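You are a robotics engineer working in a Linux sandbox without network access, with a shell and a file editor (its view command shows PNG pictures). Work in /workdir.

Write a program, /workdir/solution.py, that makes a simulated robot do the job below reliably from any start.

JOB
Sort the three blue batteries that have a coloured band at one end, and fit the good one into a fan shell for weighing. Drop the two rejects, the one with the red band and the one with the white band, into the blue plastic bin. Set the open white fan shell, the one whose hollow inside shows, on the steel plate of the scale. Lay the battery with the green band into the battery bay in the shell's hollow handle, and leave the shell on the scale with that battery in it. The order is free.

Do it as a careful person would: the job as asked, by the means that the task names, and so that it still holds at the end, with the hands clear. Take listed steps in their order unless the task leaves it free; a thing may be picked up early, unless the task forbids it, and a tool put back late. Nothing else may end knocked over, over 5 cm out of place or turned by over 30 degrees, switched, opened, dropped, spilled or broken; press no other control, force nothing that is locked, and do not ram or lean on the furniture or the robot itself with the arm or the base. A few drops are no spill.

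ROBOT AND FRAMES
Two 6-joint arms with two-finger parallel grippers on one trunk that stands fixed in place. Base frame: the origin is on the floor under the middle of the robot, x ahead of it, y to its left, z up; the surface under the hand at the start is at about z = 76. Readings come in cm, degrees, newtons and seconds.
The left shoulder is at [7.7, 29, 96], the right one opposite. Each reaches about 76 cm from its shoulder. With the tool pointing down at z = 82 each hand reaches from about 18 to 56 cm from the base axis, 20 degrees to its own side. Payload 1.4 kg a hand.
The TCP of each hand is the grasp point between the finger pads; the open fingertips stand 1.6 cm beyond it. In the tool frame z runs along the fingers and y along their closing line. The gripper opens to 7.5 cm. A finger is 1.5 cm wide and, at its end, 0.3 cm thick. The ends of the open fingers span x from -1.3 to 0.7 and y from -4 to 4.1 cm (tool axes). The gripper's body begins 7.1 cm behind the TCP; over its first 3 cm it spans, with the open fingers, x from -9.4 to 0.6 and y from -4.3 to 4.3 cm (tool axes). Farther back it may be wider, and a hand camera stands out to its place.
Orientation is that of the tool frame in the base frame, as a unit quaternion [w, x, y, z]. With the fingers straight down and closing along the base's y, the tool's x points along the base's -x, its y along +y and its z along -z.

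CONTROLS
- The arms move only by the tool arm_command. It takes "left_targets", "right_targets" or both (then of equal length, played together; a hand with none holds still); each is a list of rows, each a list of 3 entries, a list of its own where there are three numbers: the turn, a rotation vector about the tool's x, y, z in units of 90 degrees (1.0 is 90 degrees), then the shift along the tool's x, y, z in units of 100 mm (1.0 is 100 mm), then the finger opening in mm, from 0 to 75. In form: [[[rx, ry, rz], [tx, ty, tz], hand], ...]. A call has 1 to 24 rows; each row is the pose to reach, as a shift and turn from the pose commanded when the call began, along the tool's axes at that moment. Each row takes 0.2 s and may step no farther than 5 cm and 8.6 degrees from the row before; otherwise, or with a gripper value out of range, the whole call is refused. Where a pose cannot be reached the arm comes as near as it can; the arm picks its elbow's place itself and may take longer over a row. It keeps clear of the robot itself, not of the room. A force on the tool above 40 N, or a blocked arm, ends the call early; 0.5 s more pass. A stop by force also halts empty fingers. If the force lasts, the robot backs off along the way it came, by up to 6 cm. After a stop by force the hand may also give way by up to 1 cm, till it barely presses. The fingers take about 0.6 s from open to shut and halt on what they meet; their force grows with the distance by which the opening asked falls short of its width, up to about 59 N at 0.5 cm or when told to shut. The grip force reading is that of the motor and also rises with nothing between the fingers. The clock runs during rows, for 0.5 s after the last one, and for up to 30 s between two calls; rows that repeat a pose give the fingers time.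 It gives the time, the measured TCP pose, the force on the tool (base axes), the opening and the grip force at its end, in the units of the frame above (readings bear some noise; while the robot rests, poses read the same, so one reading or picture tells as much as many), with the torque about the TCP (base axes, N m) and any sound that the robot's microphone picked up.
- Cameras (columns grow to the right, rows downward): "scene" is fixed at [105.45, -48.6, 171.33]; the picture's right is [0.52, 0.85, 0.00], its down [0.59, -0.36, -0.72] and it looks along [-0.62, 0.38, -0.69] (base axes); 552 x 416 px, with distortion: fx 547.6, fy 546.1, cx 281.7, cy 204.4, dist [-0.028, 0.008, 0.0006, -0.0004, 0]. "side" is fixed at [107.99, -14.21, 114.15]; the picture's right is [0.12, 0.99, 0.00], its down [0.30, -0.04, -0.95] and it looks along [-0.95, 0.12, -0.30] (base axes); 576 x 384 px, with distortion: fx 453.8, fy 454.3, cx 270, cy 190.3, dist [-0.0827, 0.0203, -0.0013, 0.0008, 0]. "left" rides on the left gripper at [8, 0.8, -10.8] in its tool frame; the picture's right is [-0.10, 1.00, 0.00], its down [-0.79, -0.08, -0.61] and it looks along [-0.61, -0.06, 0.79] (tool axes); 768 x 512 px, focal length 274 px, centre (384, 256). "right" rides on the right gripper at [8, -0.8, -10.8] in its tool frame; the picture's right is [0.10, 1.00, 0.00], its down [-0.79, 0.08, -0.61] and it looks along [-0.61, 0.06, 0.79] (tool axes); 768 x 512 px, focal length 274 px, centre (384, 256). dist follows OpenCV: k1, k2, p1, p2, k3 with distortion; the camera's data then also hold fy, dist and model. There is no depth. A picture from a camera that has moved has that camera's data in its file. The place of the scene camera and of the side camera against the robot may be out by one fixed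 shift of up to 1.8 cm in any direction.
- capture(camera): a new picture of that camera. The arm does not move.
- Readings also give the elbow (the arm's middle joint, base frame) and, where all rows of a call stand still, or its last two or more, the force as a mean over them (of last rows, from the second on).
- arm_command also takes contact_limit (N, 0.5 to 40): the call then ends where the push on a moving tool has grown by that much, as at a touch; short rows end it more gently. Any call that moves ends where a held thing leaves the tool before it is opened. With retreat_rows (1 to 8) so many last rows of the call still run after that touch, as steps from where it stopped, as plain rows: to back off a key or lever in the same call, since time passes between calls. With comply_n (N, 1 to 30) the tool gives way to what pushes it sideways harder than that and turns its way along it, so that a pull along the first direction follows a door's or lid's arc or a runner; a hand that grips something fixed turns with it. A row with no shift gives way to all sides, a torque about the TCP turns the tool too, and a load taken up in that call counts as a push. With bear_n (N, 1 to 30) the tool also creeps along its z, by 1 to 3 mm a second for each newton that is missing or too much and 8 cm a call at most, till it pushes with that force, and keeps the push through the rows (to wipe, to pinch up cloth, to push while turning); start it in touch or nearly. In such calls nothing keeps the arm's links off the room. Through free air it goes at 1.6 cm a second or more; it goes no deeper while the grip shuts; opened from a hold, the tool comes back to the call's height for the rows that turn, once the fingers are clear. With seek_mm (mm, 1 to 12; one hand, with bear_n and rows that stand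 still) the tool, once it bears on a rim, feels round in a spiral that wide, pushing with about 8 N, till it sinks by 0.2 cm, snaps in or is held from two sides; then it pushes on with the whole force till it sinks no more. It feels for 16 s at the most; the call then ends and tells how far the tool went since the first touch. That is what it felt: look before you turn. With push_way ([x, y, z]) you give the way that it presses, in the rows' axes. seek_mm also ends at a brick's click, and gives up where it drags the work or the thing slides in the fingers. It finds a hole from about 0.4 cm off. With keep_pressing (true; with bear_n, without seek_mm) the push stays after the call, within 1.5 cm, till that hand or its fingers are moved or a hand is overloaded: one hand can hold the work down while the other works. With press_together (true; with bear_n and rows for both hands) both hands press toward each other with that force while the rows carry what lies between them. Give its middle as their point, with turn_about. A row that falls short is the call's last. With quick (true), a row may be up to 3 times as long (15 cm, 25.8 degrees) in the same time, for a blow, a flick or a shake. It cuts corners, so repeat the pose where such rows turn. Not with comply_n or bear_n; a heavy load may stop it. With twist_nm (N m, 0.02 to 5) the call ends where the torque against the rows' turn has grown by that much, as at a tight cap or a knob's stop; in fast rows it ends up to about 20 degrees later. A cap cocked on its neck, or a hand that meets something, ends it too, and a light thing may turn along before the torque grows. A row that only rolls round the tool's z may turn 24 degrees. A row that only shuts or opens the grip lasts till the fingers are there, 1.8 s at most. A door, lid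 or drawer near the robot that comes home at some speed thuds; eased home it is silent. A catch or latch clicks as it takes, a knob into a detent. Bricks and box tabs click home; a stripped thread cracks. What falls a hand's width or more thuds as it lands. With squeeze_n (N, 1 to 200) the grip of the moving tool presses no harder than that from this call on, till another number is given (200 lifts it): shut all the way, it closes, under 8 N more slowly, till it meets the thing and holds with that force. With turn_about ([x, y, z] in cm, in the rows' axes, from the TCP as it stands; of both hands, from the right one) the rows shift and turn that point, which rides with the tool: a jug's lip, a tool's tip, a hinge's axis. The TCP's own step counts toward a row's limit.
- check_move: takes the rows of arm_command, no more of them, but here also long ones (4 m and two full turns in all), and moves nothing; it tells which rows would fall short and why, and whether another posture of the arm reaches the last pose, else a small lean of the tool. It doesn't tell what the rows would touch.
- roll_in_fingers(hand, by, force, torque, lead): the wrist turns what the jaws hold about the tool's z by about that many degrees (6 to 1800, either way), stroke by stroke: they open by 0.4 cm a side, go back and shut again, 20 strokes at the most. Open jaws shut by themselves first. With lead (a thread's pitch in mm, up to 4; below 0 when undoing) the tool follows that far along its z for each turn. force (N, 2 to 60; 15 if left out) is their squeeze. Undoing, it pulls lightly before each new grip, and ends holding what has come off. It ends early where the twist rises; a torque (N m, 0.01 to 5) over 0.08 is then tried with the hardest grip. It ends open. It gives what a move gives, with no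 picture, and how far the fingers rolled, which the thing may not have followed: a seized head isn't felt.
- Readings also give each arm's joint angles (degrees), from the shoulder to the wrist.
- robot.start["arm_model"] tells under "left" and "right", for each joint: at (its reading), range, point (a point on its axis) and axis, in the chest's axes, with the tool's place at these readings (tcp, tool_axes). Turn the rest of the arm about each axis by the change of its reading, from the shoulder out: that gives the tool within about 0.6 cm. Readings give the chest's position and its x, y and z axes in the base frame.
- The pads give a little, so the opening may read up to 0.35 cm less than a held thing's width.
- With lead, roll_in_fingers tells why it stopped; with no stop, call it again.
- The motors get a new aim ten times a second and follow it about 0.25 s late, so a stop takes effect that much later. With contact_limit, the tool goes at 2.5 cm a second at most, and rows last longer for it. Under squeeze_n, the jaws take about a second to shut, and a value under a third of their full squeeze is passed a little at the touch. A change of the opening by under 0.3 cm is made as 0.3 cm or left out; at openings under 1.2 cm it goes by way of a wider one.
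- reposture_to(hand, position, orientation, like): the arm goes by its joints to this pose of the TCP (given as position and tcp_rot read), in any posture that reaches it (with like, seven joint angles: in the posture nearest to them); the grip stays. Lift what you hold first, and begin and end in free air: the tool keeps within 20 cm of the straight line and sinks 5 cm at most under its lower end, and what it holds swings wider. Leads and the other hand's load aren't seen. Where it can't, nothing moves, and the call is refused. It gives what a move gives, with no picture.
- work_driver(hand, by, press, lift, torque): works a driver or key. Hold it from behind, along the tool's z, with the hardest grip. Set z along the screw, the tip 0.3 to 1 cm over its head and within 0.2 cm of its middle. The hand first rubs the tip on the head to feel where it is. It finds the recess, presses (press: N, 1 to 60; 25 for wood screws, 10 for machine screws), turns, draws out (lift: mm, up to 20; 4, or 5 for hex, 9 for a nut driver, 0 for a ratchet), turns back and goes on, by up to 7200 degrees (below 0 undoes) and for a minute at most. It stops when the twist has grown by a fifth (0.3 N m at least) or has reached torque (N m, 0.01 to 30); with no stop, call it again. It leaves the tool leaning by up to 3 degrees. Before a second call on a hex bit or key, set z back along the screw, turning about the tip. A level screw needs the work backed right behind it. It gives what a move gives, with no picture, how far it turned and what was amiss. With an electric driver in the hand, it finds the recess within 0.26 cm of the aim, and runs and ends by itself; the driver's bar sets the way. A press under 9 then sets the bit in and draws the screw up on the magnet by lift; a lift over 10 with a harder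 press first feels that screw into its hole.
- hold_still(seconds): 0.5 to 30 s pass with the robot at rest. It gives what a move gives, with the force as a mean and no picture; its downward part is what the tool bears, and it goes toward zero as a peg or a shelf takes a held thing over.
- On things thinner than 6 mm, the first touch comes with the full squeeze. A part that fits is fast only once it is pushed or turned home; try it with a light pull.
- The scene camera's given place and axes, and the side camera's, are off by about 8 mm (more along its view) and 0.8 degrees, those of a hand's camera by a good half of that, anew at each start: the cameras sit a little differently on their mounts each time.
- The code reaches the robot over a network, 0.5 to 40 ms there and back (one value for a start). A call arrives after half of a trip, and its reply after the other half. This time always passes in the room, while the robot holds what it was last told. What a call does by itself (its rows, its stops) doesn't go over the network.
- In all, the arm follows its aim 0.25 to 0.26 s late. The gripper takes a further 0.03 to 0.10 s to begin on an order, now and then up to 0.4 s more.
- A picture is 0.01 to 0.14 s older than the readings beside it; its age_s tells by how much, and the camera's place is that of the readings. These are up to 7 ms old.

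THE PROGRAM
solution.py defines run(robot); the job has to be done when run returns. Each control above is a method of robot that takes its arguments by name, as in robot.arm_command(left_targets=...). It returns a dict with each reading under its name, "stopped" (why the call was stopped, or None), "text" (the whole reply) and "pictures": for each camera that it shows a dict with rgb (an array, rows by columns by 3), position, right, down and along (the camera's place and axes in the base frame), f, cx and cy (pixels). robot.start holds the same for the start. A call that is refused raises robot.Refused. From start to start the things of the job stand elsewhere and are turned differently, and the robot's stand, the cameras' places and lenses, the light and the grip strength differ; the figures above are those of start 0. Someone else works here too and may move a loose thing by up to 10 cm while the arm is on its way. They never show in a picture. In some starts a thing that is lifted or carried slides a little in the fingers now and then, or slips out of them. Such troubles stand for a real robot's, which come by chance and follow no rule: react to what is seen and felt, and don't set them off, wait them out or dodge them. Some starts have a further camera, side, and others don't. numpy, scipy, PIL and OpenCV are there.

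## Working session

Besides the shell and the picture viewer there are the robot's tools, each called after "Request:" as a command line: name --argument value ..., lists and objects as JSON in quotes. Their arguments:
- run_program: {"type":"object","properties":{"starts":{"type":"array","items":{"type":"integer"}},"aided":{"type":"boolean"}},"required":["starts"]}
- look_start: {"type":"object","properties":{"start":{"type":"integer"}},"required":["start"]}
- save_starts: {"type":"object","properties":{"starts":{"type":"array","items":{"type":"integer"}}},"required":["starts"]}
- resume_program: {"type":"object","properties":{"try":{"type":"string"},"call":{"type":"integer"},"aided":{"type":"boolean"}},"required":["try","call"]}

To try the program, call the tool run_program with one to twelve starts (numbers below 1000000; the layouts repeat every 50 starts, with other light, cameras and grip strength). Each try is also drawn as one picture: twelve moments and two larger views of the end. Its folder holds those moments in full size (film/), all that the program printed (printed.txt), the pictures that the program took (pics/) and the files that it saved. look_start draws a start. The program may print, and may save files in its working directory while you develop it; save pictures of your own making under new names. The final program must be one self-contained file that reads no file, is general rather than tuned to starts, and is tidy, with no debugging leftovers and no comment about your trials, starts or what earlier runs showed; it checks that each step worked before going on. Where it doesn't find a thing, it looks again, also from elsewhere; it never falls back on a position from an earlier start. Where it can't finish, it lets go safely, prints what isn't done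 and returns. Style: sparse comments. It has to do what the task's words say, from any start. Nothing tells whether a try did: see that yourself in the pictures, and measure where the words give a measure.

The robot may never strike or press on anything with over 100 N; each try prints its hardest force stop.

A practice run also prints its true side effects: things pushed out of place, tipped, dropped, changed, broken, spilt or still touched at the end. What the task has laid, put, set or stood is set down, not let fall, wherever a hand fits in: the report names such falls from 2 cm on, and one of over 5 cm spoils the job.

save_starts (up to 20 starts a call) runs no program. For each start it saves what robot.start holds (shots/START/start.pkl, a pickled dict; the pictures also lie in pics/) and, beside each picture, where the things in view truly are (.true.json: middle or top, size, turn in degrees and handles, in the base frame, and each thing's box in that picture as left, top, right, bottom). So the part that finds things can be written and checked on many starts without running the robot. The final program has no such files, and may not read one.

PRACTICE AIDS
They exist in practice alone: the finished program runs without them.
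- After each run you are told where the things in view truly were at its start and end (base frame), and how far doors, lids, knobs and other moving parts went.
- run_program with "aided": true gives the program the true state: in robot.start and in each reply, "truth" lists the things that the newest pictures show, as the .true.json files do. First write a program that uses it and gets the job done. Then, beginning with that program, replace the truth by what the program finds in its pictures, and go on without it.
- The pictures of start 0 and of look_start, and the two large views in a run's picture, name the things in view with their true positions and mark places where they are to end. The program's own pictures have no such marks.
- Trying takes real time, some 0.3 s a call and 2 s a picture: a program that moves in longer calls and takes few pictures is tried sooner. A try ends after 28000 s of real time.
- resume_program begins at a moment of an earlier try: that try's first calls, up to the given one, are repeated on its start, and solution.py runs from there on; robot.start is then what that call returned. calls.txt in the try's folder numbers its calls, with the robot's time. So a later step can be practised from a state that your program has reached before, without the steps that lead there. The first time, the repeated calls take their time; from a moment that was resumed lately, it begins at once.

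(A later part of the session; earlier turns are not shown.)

View /tmp/a.png

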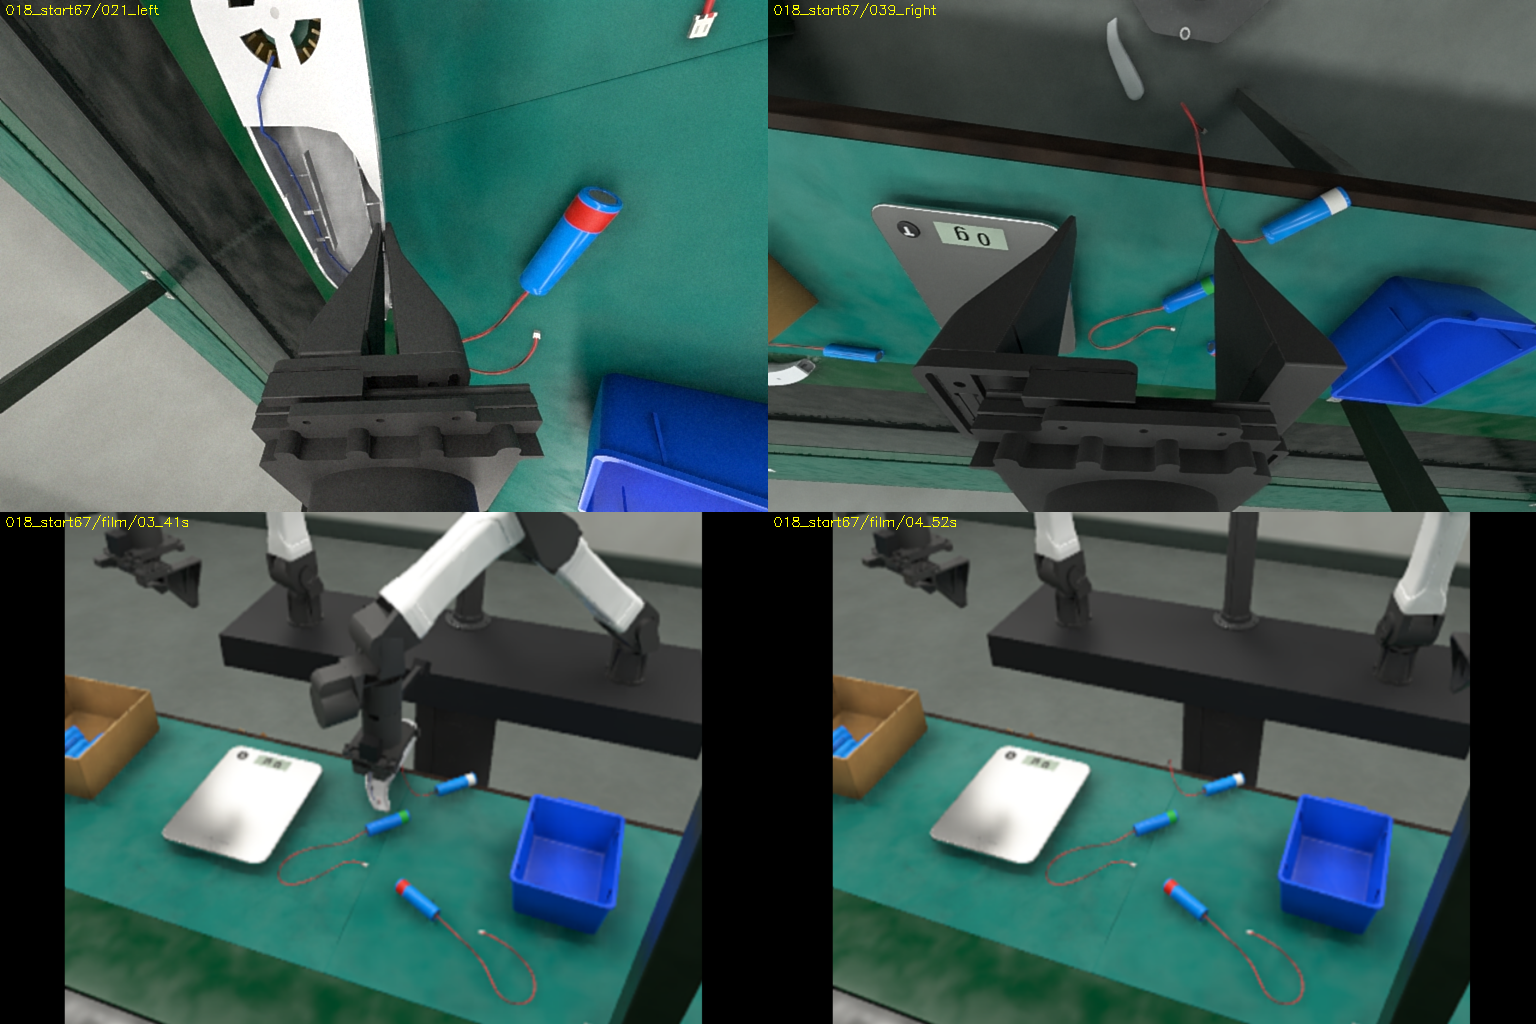

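```bash
cd /workdir; wc -l dev/p*.py; cat dev/build.sh; cat dev/p2_arm.py
```

```text
  459 dev/p1_see.py
  190 dev/p2_arm.py
  605 dev/p3_job.py
    7 dev/pic.py
   21 dev/plan0.py
    9 dev/post.py
   19 dev/probe.py
 1310 total
#!/bin/bash
# build.sh [dev [extra.py]]: concatenates the parts; "dev" appends the tracer (and an experiment)
cd /workdir
{ cat dev/p1_see.py; grep -v BUILD-SKIP dev/p2_arm.py; grep -v BUILD-SKIP dev/p3_job.py; [ "$1" = dev ] && cat dev/trace.py; [ -n "$2" ] && cat $2; } > solution.py
python3 -c "import ast;ast.parse(open('/workdir/solution.py').read())" && wc -l solution.py
from p1_see import *  # BUILD-SKIP


# Arm: where its first axis meets the shoulder's height, its links, and the wrist's centre in the tool frame.
SHOULDER = {"left": (6.0, 30.0, 96.0), "right": (6.0, -30.0, 96.0)}
SHOULDER_OFFSET, UPPER_ARM, FOREARM, WRIST_LINK, ELBOW_OFFSET = 2.0, 26.4, 25.23, 7.4, 13.77
WRIST = np.array([-4.33, 0.0, -16.66])
STRETCH = 50.0  # With a straighter elbow the hand is slow to settle.
DOWN = np.diag([-1.0, 1.0, -1.0])
WIDE = 7.5


class Setback(Exception):
    """A step did not go as planned."""


def postures(hand, tools):
    """Bearing, reach and height of the wrist from the shoulder, then its pitch, sway and roll."""
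    x, y, z = (tools[:, :3, :3] @ WRIST + tools[:, :3, 3] - SHOULDER[hand]).T
    bearing = np.degrees(np.arctan2(y, x))
    wrist = Rotation.from_euler("z", -bearing[:, None], degrees=True) * Rotation.from_matrix(tools[:, :3, :3] @ DOWN)
    return np.column_stack([bearing, np.hypot(x, y), z, wrist.as_euler("YXZ", degrees=True)])


def tool_in(hand, posture):
    heading = turn(z=posture[0])
    axes = heading @ Rotation.from_euler("YXZ", posture[3:], degrees=True).as_matrix() @ DOWN
    return pose(SHOULDER[hand] + heading @ (posture[1], 0, posture[2]) - axes @ WRIST, axes)


def reserve(hand, tools):
    """About how many degrees each tool pose keeps from the arm's limits."""
    _, reach, height, pitch, sway, roll = postures(hand, tools).T
    out = reach - SHOULDER_OFFSET + WRIST_LINK * np.sin(np.radians(pitch))
    up = height + WRIST_LINK * np.cos(np.radians(pitch))
    span = np.hypot(out, up)
    bend = np.arccos(np.clip((span ** 2 - UPPER_ARM ** 2 - FOREARM ** 2) / (2 * UPPER_ARM * FOREARM), -1, 1))
    lift = np.degrees(np.arctan2(out, up) - np.arctan2(FOREARM * np.sin(bend), UPPER_ARM + FOREARM * np.cos(bend)))
    flex = 180 + pitch - lift - np.degrees(bend) - ELBOW_OFFSET
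    return np.min([8 * (STRETCH - span), 118 - abs(roll), 88 - abs(flex), 88 - abs(sway),
                   160 - np.degrees(bend), lift + 88], axis=0)


def within_reach(hand, tool):
    """The tool pose, leaned outward or rolled back as little as it takes for the arm to reach it."""
    if reserve(hand, tool[None])[0] > 1:
        return tool
    heading = turn(z=postures(hand, tool[None])[0, 0])
    changes = sorted(product(range(25), range(-9, 10, 3)), key=lambda change: change[0] + abs(change[1]))
    options = np.array([pose(tool[:3, 3], heading @ turn(y=-lean) @ heading.T @ tool[:3, :3] @ turn(z=roll))
                        for lean, roll in changes])
    reachable = reserve(hand, options) > 1
    if not reachable.any():
        raise Setback(f"the {hand} arm cannot reach that pose")
    return options[reachable.argmax()]


def block(xs, ys, zs, spacing):
    """Points that fill a box."""
    spans = [np.linspace(low, high, int((high - low) / spacing) + 2) for low, high in (xs, ys, zs)]
    return np.array(list(product(*spans)))


BODIES = {"battery": block((-HALF_LENGTH, HALF_LENGTH), (-RADIUS, RADIUS), (-RADIUS, RADIUS), 1.9),
          "shell": block((-9.75, 9.75), (-3.3, 3.3), (0, 2.6), 2.7)}


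def kind_of(name):
    return "battery" if name in COLOURS else name


def fingertips(gap):
    return np.vstack([on_finger(block((-0.45, 0.6), (0, 0.25), (FINGERTIP, FINGERTIP), 2), gap, side) for side in (-1, 1)])


def hand_points(gap, load=None, hold=None):
    """Points over the fingers, the gripper's body, the camera, the wrist and any load, in the tool frame."""
    sections = [block((np.interp(z, (-7.1, 1.6), (-8.4, -0.45)), 0.6), (0, np.interp(z, FINGER[:5, 2], FINGER[:5, 1])), (z, z), 1.5)
                for z in np.linspace(FINGERTIP, -6, 7)]
    finger = np.unique(np.vstack([*sections, block((-9.6, -7), (0, 2.6), (-5.4, -5.4), 1.5)]), axis=0)
    return np.vstack([on_finger(finger, gap, -1), on_finger(finger, gap, 1),
                      block((-9.4, 0.6), (-6.5, 6.5), (-10.1, -7.1), 3.1),
                      block((5.8, 10.2), (-2.8, 2.8), (-13, -8.6), 3),
                      block((-8, -0.7), (-3.6, 3.6), (-21, -13), 4.1),
                      apply(hold, BODIES[kind_of(load)]) if load else np.empty((0, 3))])


def wrist_motors(hand, tools):
    """Points over the motors that share the wrist's bearing and pitch, but not its sway and roll."""
    motors = np.vstack([block((4, 10.3), (-3, 3), (-3, 5), 3.2), block((-4, 4), (-4, 4), (4, 11), 8)])
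    axes = Rotation.from_euler("ZY", postures(hand, tools)[:, [0, 3]], degrees=True).as_matrix()
    return motors @ axes.transpose(0, 2, 1) + carried(tools, WRIST[None])


def route(hand, start, end):
    """Poses from start to end as the joints would swing them, but at an evenly changing height."""
    a, b = postures(hand, np.array([start, end]))
    sweep = np.hypot(np.radians(b[0] - a[0]) * max(a[1], b[1]), np.linalg.norm(b[1:3] - a[1:3]))
    count = int(max(sweep / 3, (np.linalg.norm(b[3:] - a[3:]) + abs(b[0] - a[0]) / 2) / 7)) + 1
    poses = [tool_in(hand, posture) for posture in np.linspace(a, b, count + 1)]
    for frame, height in zip(poses, np.linspace(start[2, 3], end[2, 3], count + 1)):
        frame[2, 3] = height
    return poses[1:]


class Arm:
    """One arm with its camera, and what it holds."""

    def __init__(self, robot, hand):
        self.robot, self.hand = robot, hand
        self.read(robot.start)
        self.command, self.opening = self.tool, WIDE
        self.camera_shifts, self.tilt = [], np.zeros(2)
        self.load = self.hold = self.grip = None

    def read(self, reply):
        w, x, y, z = reply[self.hand + "_tcp_rot"]
        self.tool = pose(reply[self.hand + "_position"], Rotation.from_quat([x, y, z, w]).as_matrix())
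        self.gap, self.force = reply[self.hand + "_finger_gap"], reply[self.hand + "_force"]

    def look(self, picture=None):
        view = View(picture or self.robot.capture(camera=self.hand)["pictures"][self.hand], self.tool, self.gap)
        shift = camera_shift(view) if self.gap > WIDE - 0.3 else None
        if shift is not None:
            self.camera_shifts.append(shift)
        view.mount(np.median(self.camera_shifts or [np.zeros(3)], axis=0))
        return view

    def aim(self, tools):
        """The readings at which the tool truly has these poses, going by the tilt last seen."""
        tools = np.array(tools)
        tools[..., :3, :3] = turn(*self.tilt) @ tools[..., :3, :3]
        return tools

    def cloud(self, tools, points):
        """These points of the hand, and those of the wrist's motors, at each of the tool poses."""
        return np.concatenate([carried(tools, points), wrist_motors(self.hand, tools)], axis=1)

    def follow(self, poses, stride=4.5, **options):
        poses, path = [within_reach(self.hand, frame) for frame in poses], []
        for a, b in zip([self.command] + poses, poses):
            shift, rotation = b[:3, 3] - a[:3, 3], turn_between(a, b)
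            count = int(max(np.linalg.norm(shift) / stride, np.linalg.norm(rotation) / 8.4)) + 1
            path += [pose(a[:3, 3] + k * shift, a[:3, :3] @ turn(*k * rotation)) for k in np.arange(1, count + 1) / count]
        path.append(path[-1])
        for first in range(0, len(path), 24):
            part = path[first:first + 24]
            rows = [[list(turn_between(self.command, frame) / 90), list(apply(inverse(self.command), frame[:3, 3]) / 10),
                     10.0 * self.opening] for frame in part]
            reply = self.robot.arm_command(**{self.hand + "_targets": rows}, **options)
            self.read(reply)
            self.command = part[-1]
            if reply["stopped"]:
                self.command = self.tool
                raise Setback(f"the {self.hand} arm stopped: {reply['stopped']}")
            if "out of reach" in reply["text"] and self.miss(self.command) > 1:
                self.command = self.tool
        if self.miss(path[-1]) > 4:
            self.command = self.tool
            raise Setback(f"the {self.hand} arm fell short")

    def miss(self, target):
        return np.linalg.norm(target[:3, 3] - self.tool[:3, 3])

    def move(self, target, tries=1, tolerance=0.12):
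        """Bring the readings to the target in a straight line, allowing for how far the arm trails its command."""
        for _ in range(tries):
            trail = self.command[:3, 3] - self.tool[:3, 3]
            axes = target[:3, :3] @ self.tool[:3, :3].T @ self.command[:3, :3]
            self.follow([pose(target[:3, 3] + np.clip(trail, (-1, -1, -1.2), (1, 1, 2)), axes)], stride=2)
            if self.miss(target) < tolerance:
                return

    def open_to(self, opening, **options):
        self.opening = opening
        self.follow([self.command] * 2, **options)

    def set_down(self, target):
        self.move(raised(target, 1), tries=3, tolerance=0.2)
        self.lower_until_borne(raised(target, -1), 0.4)

    def lower_until_borne(self, target, step):
        """Come down to the target's height, or until something bears the tool."""
        while self.tool[2, 3] > target[2, 3] + 0.15:
            before = self.tool[2, 3]
            asked = np.clip(before - target[2, 3], 0.4, step)
            self.follow([raised(self.command, -asked)])
            pressing = self.force[2] > 3.5 or self.command[2, 3] < self.tool[2, 3] - 1.6
            if pressing and before - self.tool[2, 3] < asked / 2:
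                return
```

```bash
cd /workdir; sed -n 1,420p dev/p3_job.py
```

```text
from p2_arm import *  # BUILD-SKIP


HOVER = 9.0
HOPELESS = 30.0
SHELF = (pose((3, 0, 89)), np.array([13.0, 40.0, 3.0]))
SEAT = flat(*BAY, 180)
LEAD = np.outer(np.arange(HALF_LENGTH, 16, 0.5), (1, 0, 0))

# Half sizes about each thing's origin; the shell, the scale and the bin have theirs on the underside.
EXTENTS = {"battery": (HALF_LENGTH, RADIUS, RADIUS), "shell": (9.75, 3.3, 2.6), "scale": (11.0, 8.5, 1.8),
           "bin": (8.0, 6.2, 6.6), "leads": (10.0, 8.0, 13.0), "post": (2.5, 2.5, 100.0)}

# A way to grip: the opening before and after, the squeeze, the gaps of a sound hold, how far the fingertips reach
# below the spot, and how far the tool may tilt about the thing's length.
Grip = namedtuple("Grip", "opening squeeze gaps depth tilt")
ROUND_BATTERY = Grip(3.5, 25, (1.45, 2.05), 0.7, 24)
ROUND_SHELL = Grip(WIDE, 20, (4.0, 6.0), 0.8, 12)
BY_WALL = Grip(2.6, 20, (-1.0, 1.0), 0.5, 33)

LABELS = {"shell": "fan shell", **{colour: f"{colour}-banded battery" for colour in COLOURS}}
REJECTS = ("red", "white")
STEPS = {"red": "in the bin", "white": "in the bin", "shell": "on the scale", "green": "in the battery bay"}


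class OutOfReach(Setback):
    """No arm can both take a thing and put it where it belongs."""


class Goals:
    """Poses in which a thing may be put, each with a cost, and the things on which it then rests."""

    def __init__(self, options, on=()):
        self.frames, self.costs = map(np.array, zip(*options))
        self.on = on

    def at(self, place):
        return Goals(zip(place @ self.frames, self.costs), self.on)


def label(name):
    return LABELS.get(name, name)


def box_distance(points, frame, half):
    excess = np.abs(apply(inverse(frame), points))[..., :len(half)] - half
    return np.linalg.norm(np.maximum(excess, 0), axis=-1) + np.minimum(excess.max(axis=-1), 0)


def grasp_spots(name, leads):
    if name == "shell":
        return [(ROUND_SHELL, pose((1.0, 0.55, 1.3)), 0), (ROUND_SHELL, pose((3.5, 0.55, 1.3)), 0.7),
                (ROUND_SHELL, pose((-2.0, 0.62, 1.3)), 3),
                (BY_WALL, flat(-2.3, -1.55, 1.9, -5), 5), (BY_WALL, flat(0, 2.95, 1.9, 5), 5)]
    offsets = (-0.5, 0.0, 0.5, 1.2, 2.0) if name == "green" else (-2.0, -1.2, 0.0, 0.5, 1.2, 2.0)
    return [(ROUND_BATTERY, pose((x, 0, 0)),
             (x - 0.4) ** 2 / 2 + 6 * np.exp(-(np.subtract(leads, x) / 1.5) ** 2).max(initial=0)) for x in offsets]


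def grasps(name, leads):
    """Each way to hold a thing: the grip, its pose in the tool frame, the tool poses that lead there, their costs."""
    floor, leeway = (0.3, 0.8) if name == "shell" else (0.1 - RADIUS, 0.15)
    for (grip, spot, cost), flip, lean in product(grasp_spots(name, leads), (0, 180), range(-20, 31, 5)):
        tips, sides = fingertips(grip.opening), np.arange(-grip.tilt, grip.tilt + 1, 3)
        upright = pose(axes=turn(z=flip) @ turn(y=-lean) @ DOWN)
        upright = backed(upright, (-apply(upright, tips)[:, 2].min() - grip.depth) / -upright[2, 2])
        takes = np.array([spot @ pose(axes=turn(x=side)) @ upright for side in sides])
        shortfalls = np.maximum(floor - carried(takes, tips)[..., 2].min(axis=1), 0)
        takes = np.array([backed(take, shortfall / -take[2, 2]) for take, shortfall in zip(takes, shortfalls)])
        cost += 2 * (name in REJECTS and flip == 180)  # In the bin a lead on the camera's side could catch on it.
        costs = cost + (lean / 18) ** 2 + (2.4 * sides / grip.tilt) ** 2 / (1 if name in COLOURS else 3)
        yield grip, inverse(spot @ upright), takes, costs + (shortfalls / leeway) ** 2


def bin_goals():
    """Poses for a reject in the bin, best where the rim does not bend its lead up into the gripper."""
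    options = []
    for x, y, yaw, pitch, roll in product((-2, 0, 2), (0, -2, 2), range(0, 360, 15), (-15, 0, 15, 28), (0, -20, 20)):
        frame = flat(0, 0, 0, yaw) @ pose((x, y, 1.9 + abs(pitch) / 25), turn(y=-pitch) @ turn(x=roll))
        lead = apply(frame, LEAD)
        at_rim = lead[(box_distance(lead, pose(), BIN_SIZE[:2] / 2) > 0).argmax()]
        options.append((frame, max(BIN_SIZE[2] + 1 - at_rim[2], 0) * 0.7 + abs(y) / 10))
    return Goals(options)


def strain(arm, tools):
    """The cost of working at these tool poses and hovering behind them, as far as the joints go."""
    least = np.minimum(reserve(arm.hand, tools), reserve(arm.hand, backed(tools, HOVER)))
    return np.where(least > 1, 6 * np.exp(-np.maximum(least, 0) / 5), np.inf)


def tilted(tools):
    return (np.degrees(np.arccos(np.clip(-tools[:, 2, 2], -1, 1))) / 25) ** 2


class Job:
    def __init__(self, robot):
        self.robot = robot
        self.arms = [Arm(robot, "left"), Arm(robot, "right")]
        self.things = {}
        self.done = set()
        self.postponed = {}
        self.begun, self.failed = [], []

    # Finding things

    def over(self, name, frame, margin=0.0):
        return name in self.things and box_distance(frame[:3, 3], self.things[name], EXTENTS[name][:2]) < margin

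    def guesses(self, view, name):
        if name == "scale":
            return find_box(view, "grey", SCALE_SIZE, SCALE_SIZE[2], np.arange(-40, 41, 5))
        if name == "bin":
            return [guess @ flat(0, 0, 0, yaw) for guess in find_box(view, "bin", BIN_SIZE, 4, np.arange(0, 180, 10))
                    for yaw in (0, 45, 90, 135)]
        at = lambda z: find_shell(view, z) if name == "shell" else view.batteries(z, name)
        found = [guess for guess in at(TABLE) if not self.over("scale", guess, -1.5) and not self.over("bin", guess)]
        found += [guess for guess in at(TABLE + SCALE_SIZE[2]) if self.over("scale", guess, 1.5)]
        # Lying in the white shell, any battery may seem to have a white band.
        return [guess for guess in found if not (name == "white" and "shell" in self.done and self.over("shell", guess, 4))]

    def fit(self, view, name, guesses, tilt=(0, 0), shown=0.5, support=0.58):
        """The best sighting of a thing near any of these poses, or None."""
        kind = kind_of(name)
        sightings = [Sighting(view, kind, guess, tilt) for guess in guesses]
        sightings = [s for s in sightings if s.shown >= shown and s.support >= support
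                     and (kind != "battery" or shows_band(view, s.as_seen, name))]
        return max(sightings, key=lambda s: s.support * s.shown ** 0.3, default=None)

    def find(self, view, name, **limits):
        return self.fit(view, name, self.guesses(view, name), **limits)

    def survey(self, views, names):
        """Note where most of the views agree that these things are; returns the names that none shows."""
        missing = []
        for name in names:
            seen = [s for s in (self.find(view, name, shown=0.6) for view in views) if s]
            groups = [[b for b in seen if apart(a.pose, b.pose) < 6] for a in seen]
            if not groups:
                missing.append(name)
                continue
            group = max(groups, key=lambda group: sum(s.support for s in group))
            best = max(group, key=lambda s: s.support * s.shown)
            x, y = np.mean([s.pose[:2, 3] for s in group], axis=0)
            self.things[name] = flat(x, y, best.pose[2, 3], yaw_of(best.pose))
        return missing

    def fixed_views(self, pictures=None):
        cameras = [name for name in ("scene", "side") if name in self.robot.start["pictures"]]
        return [View((pictures or self.robot.capture(camera=name)["pictures"])[name]) for name in cameras]

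    def overview(self):
        for arm in self.arms:
            self.park(arm)
        return self.fixed_views() + [arm.look() for arm in self.arms]

    def search(self, *names):
        """Look for those things that aren't known: with the arms out of the way, then from several places."""
        missing = [name for name in names if name not in self.things]
        missing = missing and self.survey(self.overview(), missing)
        for arm, (x, y, yaw) in product(self.arms, [(36, 24, 0), (42, 6, -40), (30, 6, -10), (28, 16, -110)]):
            if missing:
                side = 1 if arm.hand == "left" else -1
                self.make_way(arm)
                self.travel(arm, pose((x, side * y, TABLE + 18), turn(z=side * yaw) @ DOWN), WIDE)
                view = arm.look()
                missing = self.survey([view], missing)
                self.done.update(name for name in missing if self.binned(view, name))
                missing = [name for name in missing if name not in self.things]
        if missing:
            raise Setback("could not find the " + " or the ".join(map(label, missing)))

    def sight(self, arm, name, view=None, **limits):
        """Fit a thing where it was last seen or else anywhere in the hand camera's picture."""
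        view = view or arm.look()
        seen = self.fit(view, name, [self.things[name]], arm.tilt, **limits)
        if not seen or seen.support < 0.75:
            others = self.fit(view, name, [self.things[name]], **limits), self.find(view, name, **limits)
            seen = max(filter(None, (seen, *others)), key=lambda s: s.support, default=None)
        if not seen or seen.support < 0.65:
            nearby = [self.things[name] @ flat(x, y, 0, yaw) for x, y, yaw in product((-2, 0, 2), (-2.4, -1.2, 0, 1.2, 2.4), (-12, 0, 12))]
            seen = self.fit(view, name, nearby, arm.tilt, **{**limits, "support": 0.65}) or seen
        if not seen:
            del self.things[name]
            raise Setback(f"the {label(name)} is not where it was")
        self.things[name], arm.tilt = seen.pose, seen.tilt
        return seen

    def note_neighbours(self, view, name):
        for other in list(self.things):
            if other not in (name, "post", *self.done) and apart(self.things[other], view.tool) < 25:
                seen = self.find(view, other, shown=0.65, support=0.7)
                if seen and apart(seen.pose, view.tool) < 22:
                    self.things[other] = seen.pose

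    def binned(self, view, name):
        """Whether the picture shows this reject in the bin; if so its place is noted."""
        found = find_batteries(view, TABLE + 0.6, in_bin=True).get(name) if name in REJECTS else None
        if found is None or not self.over("bin", found):
            return False
        self.things[name] = found
        return True

    def off_centre(self):
        return apart(self.things["scale"] @ pose((PAN_MIDDLE, 0, 0)), self.things["shell"])

    def lead_under_scale(self, battery):
        gaps = box_distance(apply(battery, LEAD), self.things["scale"], EXTENTS["scale"][:2])
        return gaps.min() < 4 and not self.over("scale", battery)

    # Keeping clear

    def clearance(self, cloud, ignore=()):
        """How far each set of points keeps from everything known."""
        least = 3 * box_distance(cloud, *SHELF)
        for name, frame in self.things.items():
            if name in ignore:
                continue
            half = np.array(EXTENTS[kind_of(name)])
            distance = box_distance(cloud, frame, half)
            if name == "bin":
                inside = -box_distance(cloud, frame, half[:2] - 1)
                dips_in = np.take_along_axis(inside, cloud[..., 2].argmin(axis=1)[:, None], axis=1) > -0.5
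                distance = np.where(dips_in, np.maximum(inside, cloud[..., 2] - TABLE - half[2]), distance)
            # The post is known only roughly, so it counts from farther away.
            least = np.minimum(least, (distance - 1) / 3 if name == "post" else distance)
        return least.min(axis=1)

    def cheapest(self, arm, points, tools, costs, ignore, limit=HOPELESS):
        """The cost and the index of the best tool pose, once nearby things and earlier failures count too."""
        costs = costs + sum(2 * np.exp(-np.linalg.norm(tools - tool, axis=(1, 2)) / 2)
                            for hand, tool in self.failed if hand == arm.hand)
        best = np.inf, 0
        for batch in np.array_split(np.argsort(costs), len(costs) // 30 + 1):
            if costs[batch[0]] >= min(best[0], limit):
                break
            room = np.minimum(*(self.clearance(arm.cloud(backed(tools[batch], back), points), ignore) for back in (0, 5)))
            best = min(best, *zip(costs[batch] + 8 * np.exp(-room / 0.6), batch))
        return best

    def travel(self, arm, target, opening=None):
        """Swing to the target, as low and as directly as the things on the way allow."""
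        def room(tools):
            cloud = arm.cloud(tools, hand_points(arm.gap if arm.load else WIDE, arm.load, arm.hold))
            least = self.clearance(cloud, (arm.load,))
            if "bin" in self.things and self.done.intersection(REJECTS):
                least = np.minimum(least, box_distance(cloud, self.things["bin"], EXTENTS["leads"]).min(axis=1) / 3)
            return least

        ends = np.array([arm.command, target])
        room_at_ends, best = room(ends), None
        # A battery goes high enough for its lead to hang clear.
        heights = (11, 14, 18, 22) if arm.load in COLOURS and apart(*ends) > 6 else (0, 5, 7, 9.5, 12, 16, 22)
        for inward, height in product((0, 6, -5, 12), heights):
            stops = [tool_in(arm.hand, posture + (0, -inward, max(TABLE + height - end[2, 3], 0), 0, 0, 0))
                     for end, posture in zip(ends, postures(arm.hand, ends))]
            stops = [arm.command, *stops, target]
            path = np.array([frame for a, b in zip(stops, stops[1:]) for frame in route(arm.hand, a, b)])
            from_ends = np.linalg.norm(path[:, None, :2, 3] - ends[:, :2, 3], axis=2)
            needed = np.minimum((room_at_ends - 0.2 + 0.15 * from_ends).min(axis=1), 1.2)
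            merit = min((room(path) - needed).min(), 0) + min(reserve(arm.hand, path).min() + 1, 0) / 3
            if best is None or merit > best[0] + 0.1:
                best = merit, path
            if merit >= 0:
                break
        if np.linalg.norm(turn_between(arm.command, target)) > 40:
            arm.tilt = np.zeros(2)
        arm.opening = opening or arm.opening
        arm.follow(list(best[1]))

    def park(self, arm):
        side = 1 if arm.hand == "left" else -1
        rest = pose((29, 40 * side, TABLE + 24), turn(z=20 * side) @ DOWN)
        if arm.miss(rest) > 4:
            self.travel(arm, rest)

    def make_way(self, arm):
        self.park(self.arms[1 - self.arms.index(arm)])

    # Picking and placing

    def best_goal(self, arm, name, grip, hold, goals, limit=HOPELESS):
        tools = goals.frames @ inverse(hold)
        points = hand_points(np.mean(grip.gaps), name, hold)
        return self.cheapest(arm, points, tools, goals.costs + strain(arm, tools) + tilted(tools), (name, *goals.on), limit)

    def choose_goal(self, arm, goals):
        cost, best = self.best_goal(arm, arm.load, arm.grip, arm.hold, goals)
        if cost > HOPELESS:
            raise Setback(f"the {label(arm.load)} cannot be put there with this grip")
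        return goals.frames[best]

    def choose_grasp(self, name, goals, leads):
        """The arm, the grip, the tool's pose and the hold with which a thing is best taken for one of the goals."""
        ignore = (name, *(below for below in ("scale", "shell") if self.over(below, self.things[name])))
        options = []
        for (grip, hold, takes, costs), arm in product(grasps(name, leads), self.arms):
            tools, points = self.things[name] @ takes, hand_points(grip.opening)
            at_hand = (np.linalg.norm(tools[:, :3, :3] - arm.tool[:3, :3], axis=(1, 2)) < 0.6) & (apart(tools[0], arm.tool) < 8)
            cost, best = self.cheapest(arm, points, tools, costs + strain(arm, arm.aim(tools)) - 1.5 * at_hand, ignore)
            options.append((cost, arm, grip, takes[best], hold))
        least, choice = HOPELESS, None
        for cost, arm, grip, take, hold in sorted(options, key=lambda option: option[0]):
            cost += self.best_goal(arm, name, grip, hold, goals, least - cost)[0] if cost < least else 0
            if cost < least:
                least, choice = cost, (arm, grip, take, hold)
        if not choice:
            raise OutOfReach(f"the {label(name)} is out of reach")
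        return choice

    def waits(self, name):
        """Whether a battery was put off and no other has been taken away since."""
        return self.postponed.get(name) == self.done - {"shell"}

    def hover(self, name, goals):
        """Bring the better arm over a thing; returns it with the sighting, the grasp and the hold."""
        arm, seen, leads = None, None, []
        for _ in range(5):
            best, grip, take, hold = self.choose_grasp(name, goals, leads)
            above = backed(self.things[name] @ take, HOVER)
            if best is arm and apart(above, arm.tool) < 4 and np.linalg.norm(turn_between(above, arm.tool)) < 25:
                arm.grip = grip
                return arm, seen, take, hold
            arm = best
            self.make_way(arm)
            self.travel(arm, above, WIDE)
            view = arm.look()
            seen = self.sight(arm, name, view)
            self.note_neighbours(view, name)
            leads = leads_across(view, seen.as_seen) if name in COLOURS else []
            if len(leads) and not self.waits(name):
                self.postponed[name] = self.done - {"shell"}
                raise Setback(f"a lead lies across the {label(name)}")
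        raise Setback(f"no steady approach to the {label(name)}")

    def pick(self, name, goals):
        """Take a thing, looking again at each stage of the way down; returns the arm that holds it."""
        arm, seen, take, hold = self.hover(name, goals)
        self.begun = [(arm.hand, seen.pose @ take)]
        arm.opening = arm.grip.opening
        for distance in (3.0, 0.2, 0, 0, 0):
            before = seen.pose
            arm.move(backed(arm.aim(seen.pose @ take), distance), tries=1 if distance > 1 else 2)
            seen = self.sight(arm, name, shown=0.4, support=0.5)
            if apart(before, seen.pose) > 2 or abs(wrap(yaw_of(before) - yaw_of(seen.pose))) > 15:
                raise Setback(f"the {label(name)} has moved")
            error = apply(inverse(seen.pose @ take), arm.tool[:3, 3])
            if (np.abs(error - (0, 0, 0.1)) < (0.5, 0.3, 0.2)).all():
                break
        if np.linalg.norm(error) > 0.9:
            raise Setback(f"the fingers did not get round the {label(name)}")
        arm.open_to(0, squeeze_n=arm.grip.squeeze)
        self.check_gap(arm, name)
        arm.load, arm.hold = name, pose(-error * (1, 0, 1)) @ hold
        arm.move(raised(arm.tool, 3.5), tries=2, tolerance=0.5)
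        self.check_hold(arm, arm.look())
        if name in COLOURS and apply(inverse(arm.hold), fingertips(arm.gap))[:, 2].min() > -0.25:
            raise Setback(f"the {label(name)} hangs at the very tips of the fingers")
        self.begun = []
        return arm

    def check_gap(self, arm, name):
        low, high = arm.grip.gaps
        if not low < arm.gap < high:
            raise Setback(f"the {label(name)} is not properly between the fingers")

    def check_hold(self, arm, view, measure=True):
        """Measure how the load sits in the fingers, and blank it out of the view."""
        self.check_gap(arm, arm.load)
        kind = kind_of(arm.load)
        held = view.tool @ arm.hold
        if measure:
            spread = (0.8, 0.15, 0.4, 0.01, 6, 2) if kind == "battery" else (0.8, 0.3, 0.5, 6, 6, 5)
            frame, shown, support = fit_free(view, kind, [held], spread)
            if support < 0.7:
                slides = [held @ pose((x, 0, z), turn(y=pitch))
                          for x, z, pitch in product((-1.2, 0, 1.2), (-0.4, 0.2), (-12, 0, 12))]
                frame, shown, support = fit_free(view, kind, [frame] + slides, spread)
            if support < 0.45 or shown < 0.25:
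                raise Setback(f"the {label(arm.load)} does not show in the fingers")
            held, arm.hold = frame, inverse(view.tool) @ frame
        view.hide_body(apply(held, BODIES[kind]))

    def let_go(self, arm, opening, lift=HOVER):
        laid = arm.tool @ arm.hold
        self.things[arm.load] = flat(*laid[:3, 3], yaw_of(laid))
        arm.load = None
        arm.open_to(opening)
        arm.move(backed(arm.tool, lift))
        arm.open_to(WIDE)

    def bring(self, arm, place, goals, height):
        """Carry the load to this height over one of the goals, given in the frame of a place, and sight that place."""
        for _ in range(3):
            before = self.things[place]
            goal = inverse(before) @ self.choose_goal(arm, goals.at(before))
            self.begun = [(arm.hand, before @ goal @ inverse(arm.hold))]
            self.travel(arm, raised(before @ goal, height) @ inverse(arm.hold))
            view = arm.look()
            self.check_hold(arm, view, measure=place != "bin")
            try:
                seen = self.sight(arm, place, view, shown=0.3, support=0.5)
            except Setback:
                if self.survey(self.fixed_views(), [place]):
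                    raise
                continue
            swung = abs(wrap(yaw_of(before) - yaw_of(seen.pose)))
            if place == "bin" and swung > 90:
                swung, goal = 180 - swung, flat(0, 0, 0, 180) @ goal
            if apart(before, seen.pose) < 4 and swung < 25:
                return seen, goal
        raise Setback(f"could not get over the {label(place)}")

    def free_spots(self, name, *preferred):
        """Places on the free middle of the table, which both arms reach."""
        z = TABLE if name == "shell" else TABLE + RADIUS
        middle = list(product(range(30, 46, 3), range(-12, 13, 3), range(0, 360, 30)))
        spots = np.array([flat(x, y, z, yaw) for x, y, yaw in (*preferred, *middle)])
        costs = np.r_[[-2] * len(preferred), [(abs(x - 36) + abs(y)) / 10 for x, y, _ in middle]]
        room = self.clearance(carried(spots, BODIES[kind_of(name)]), (name,))
```

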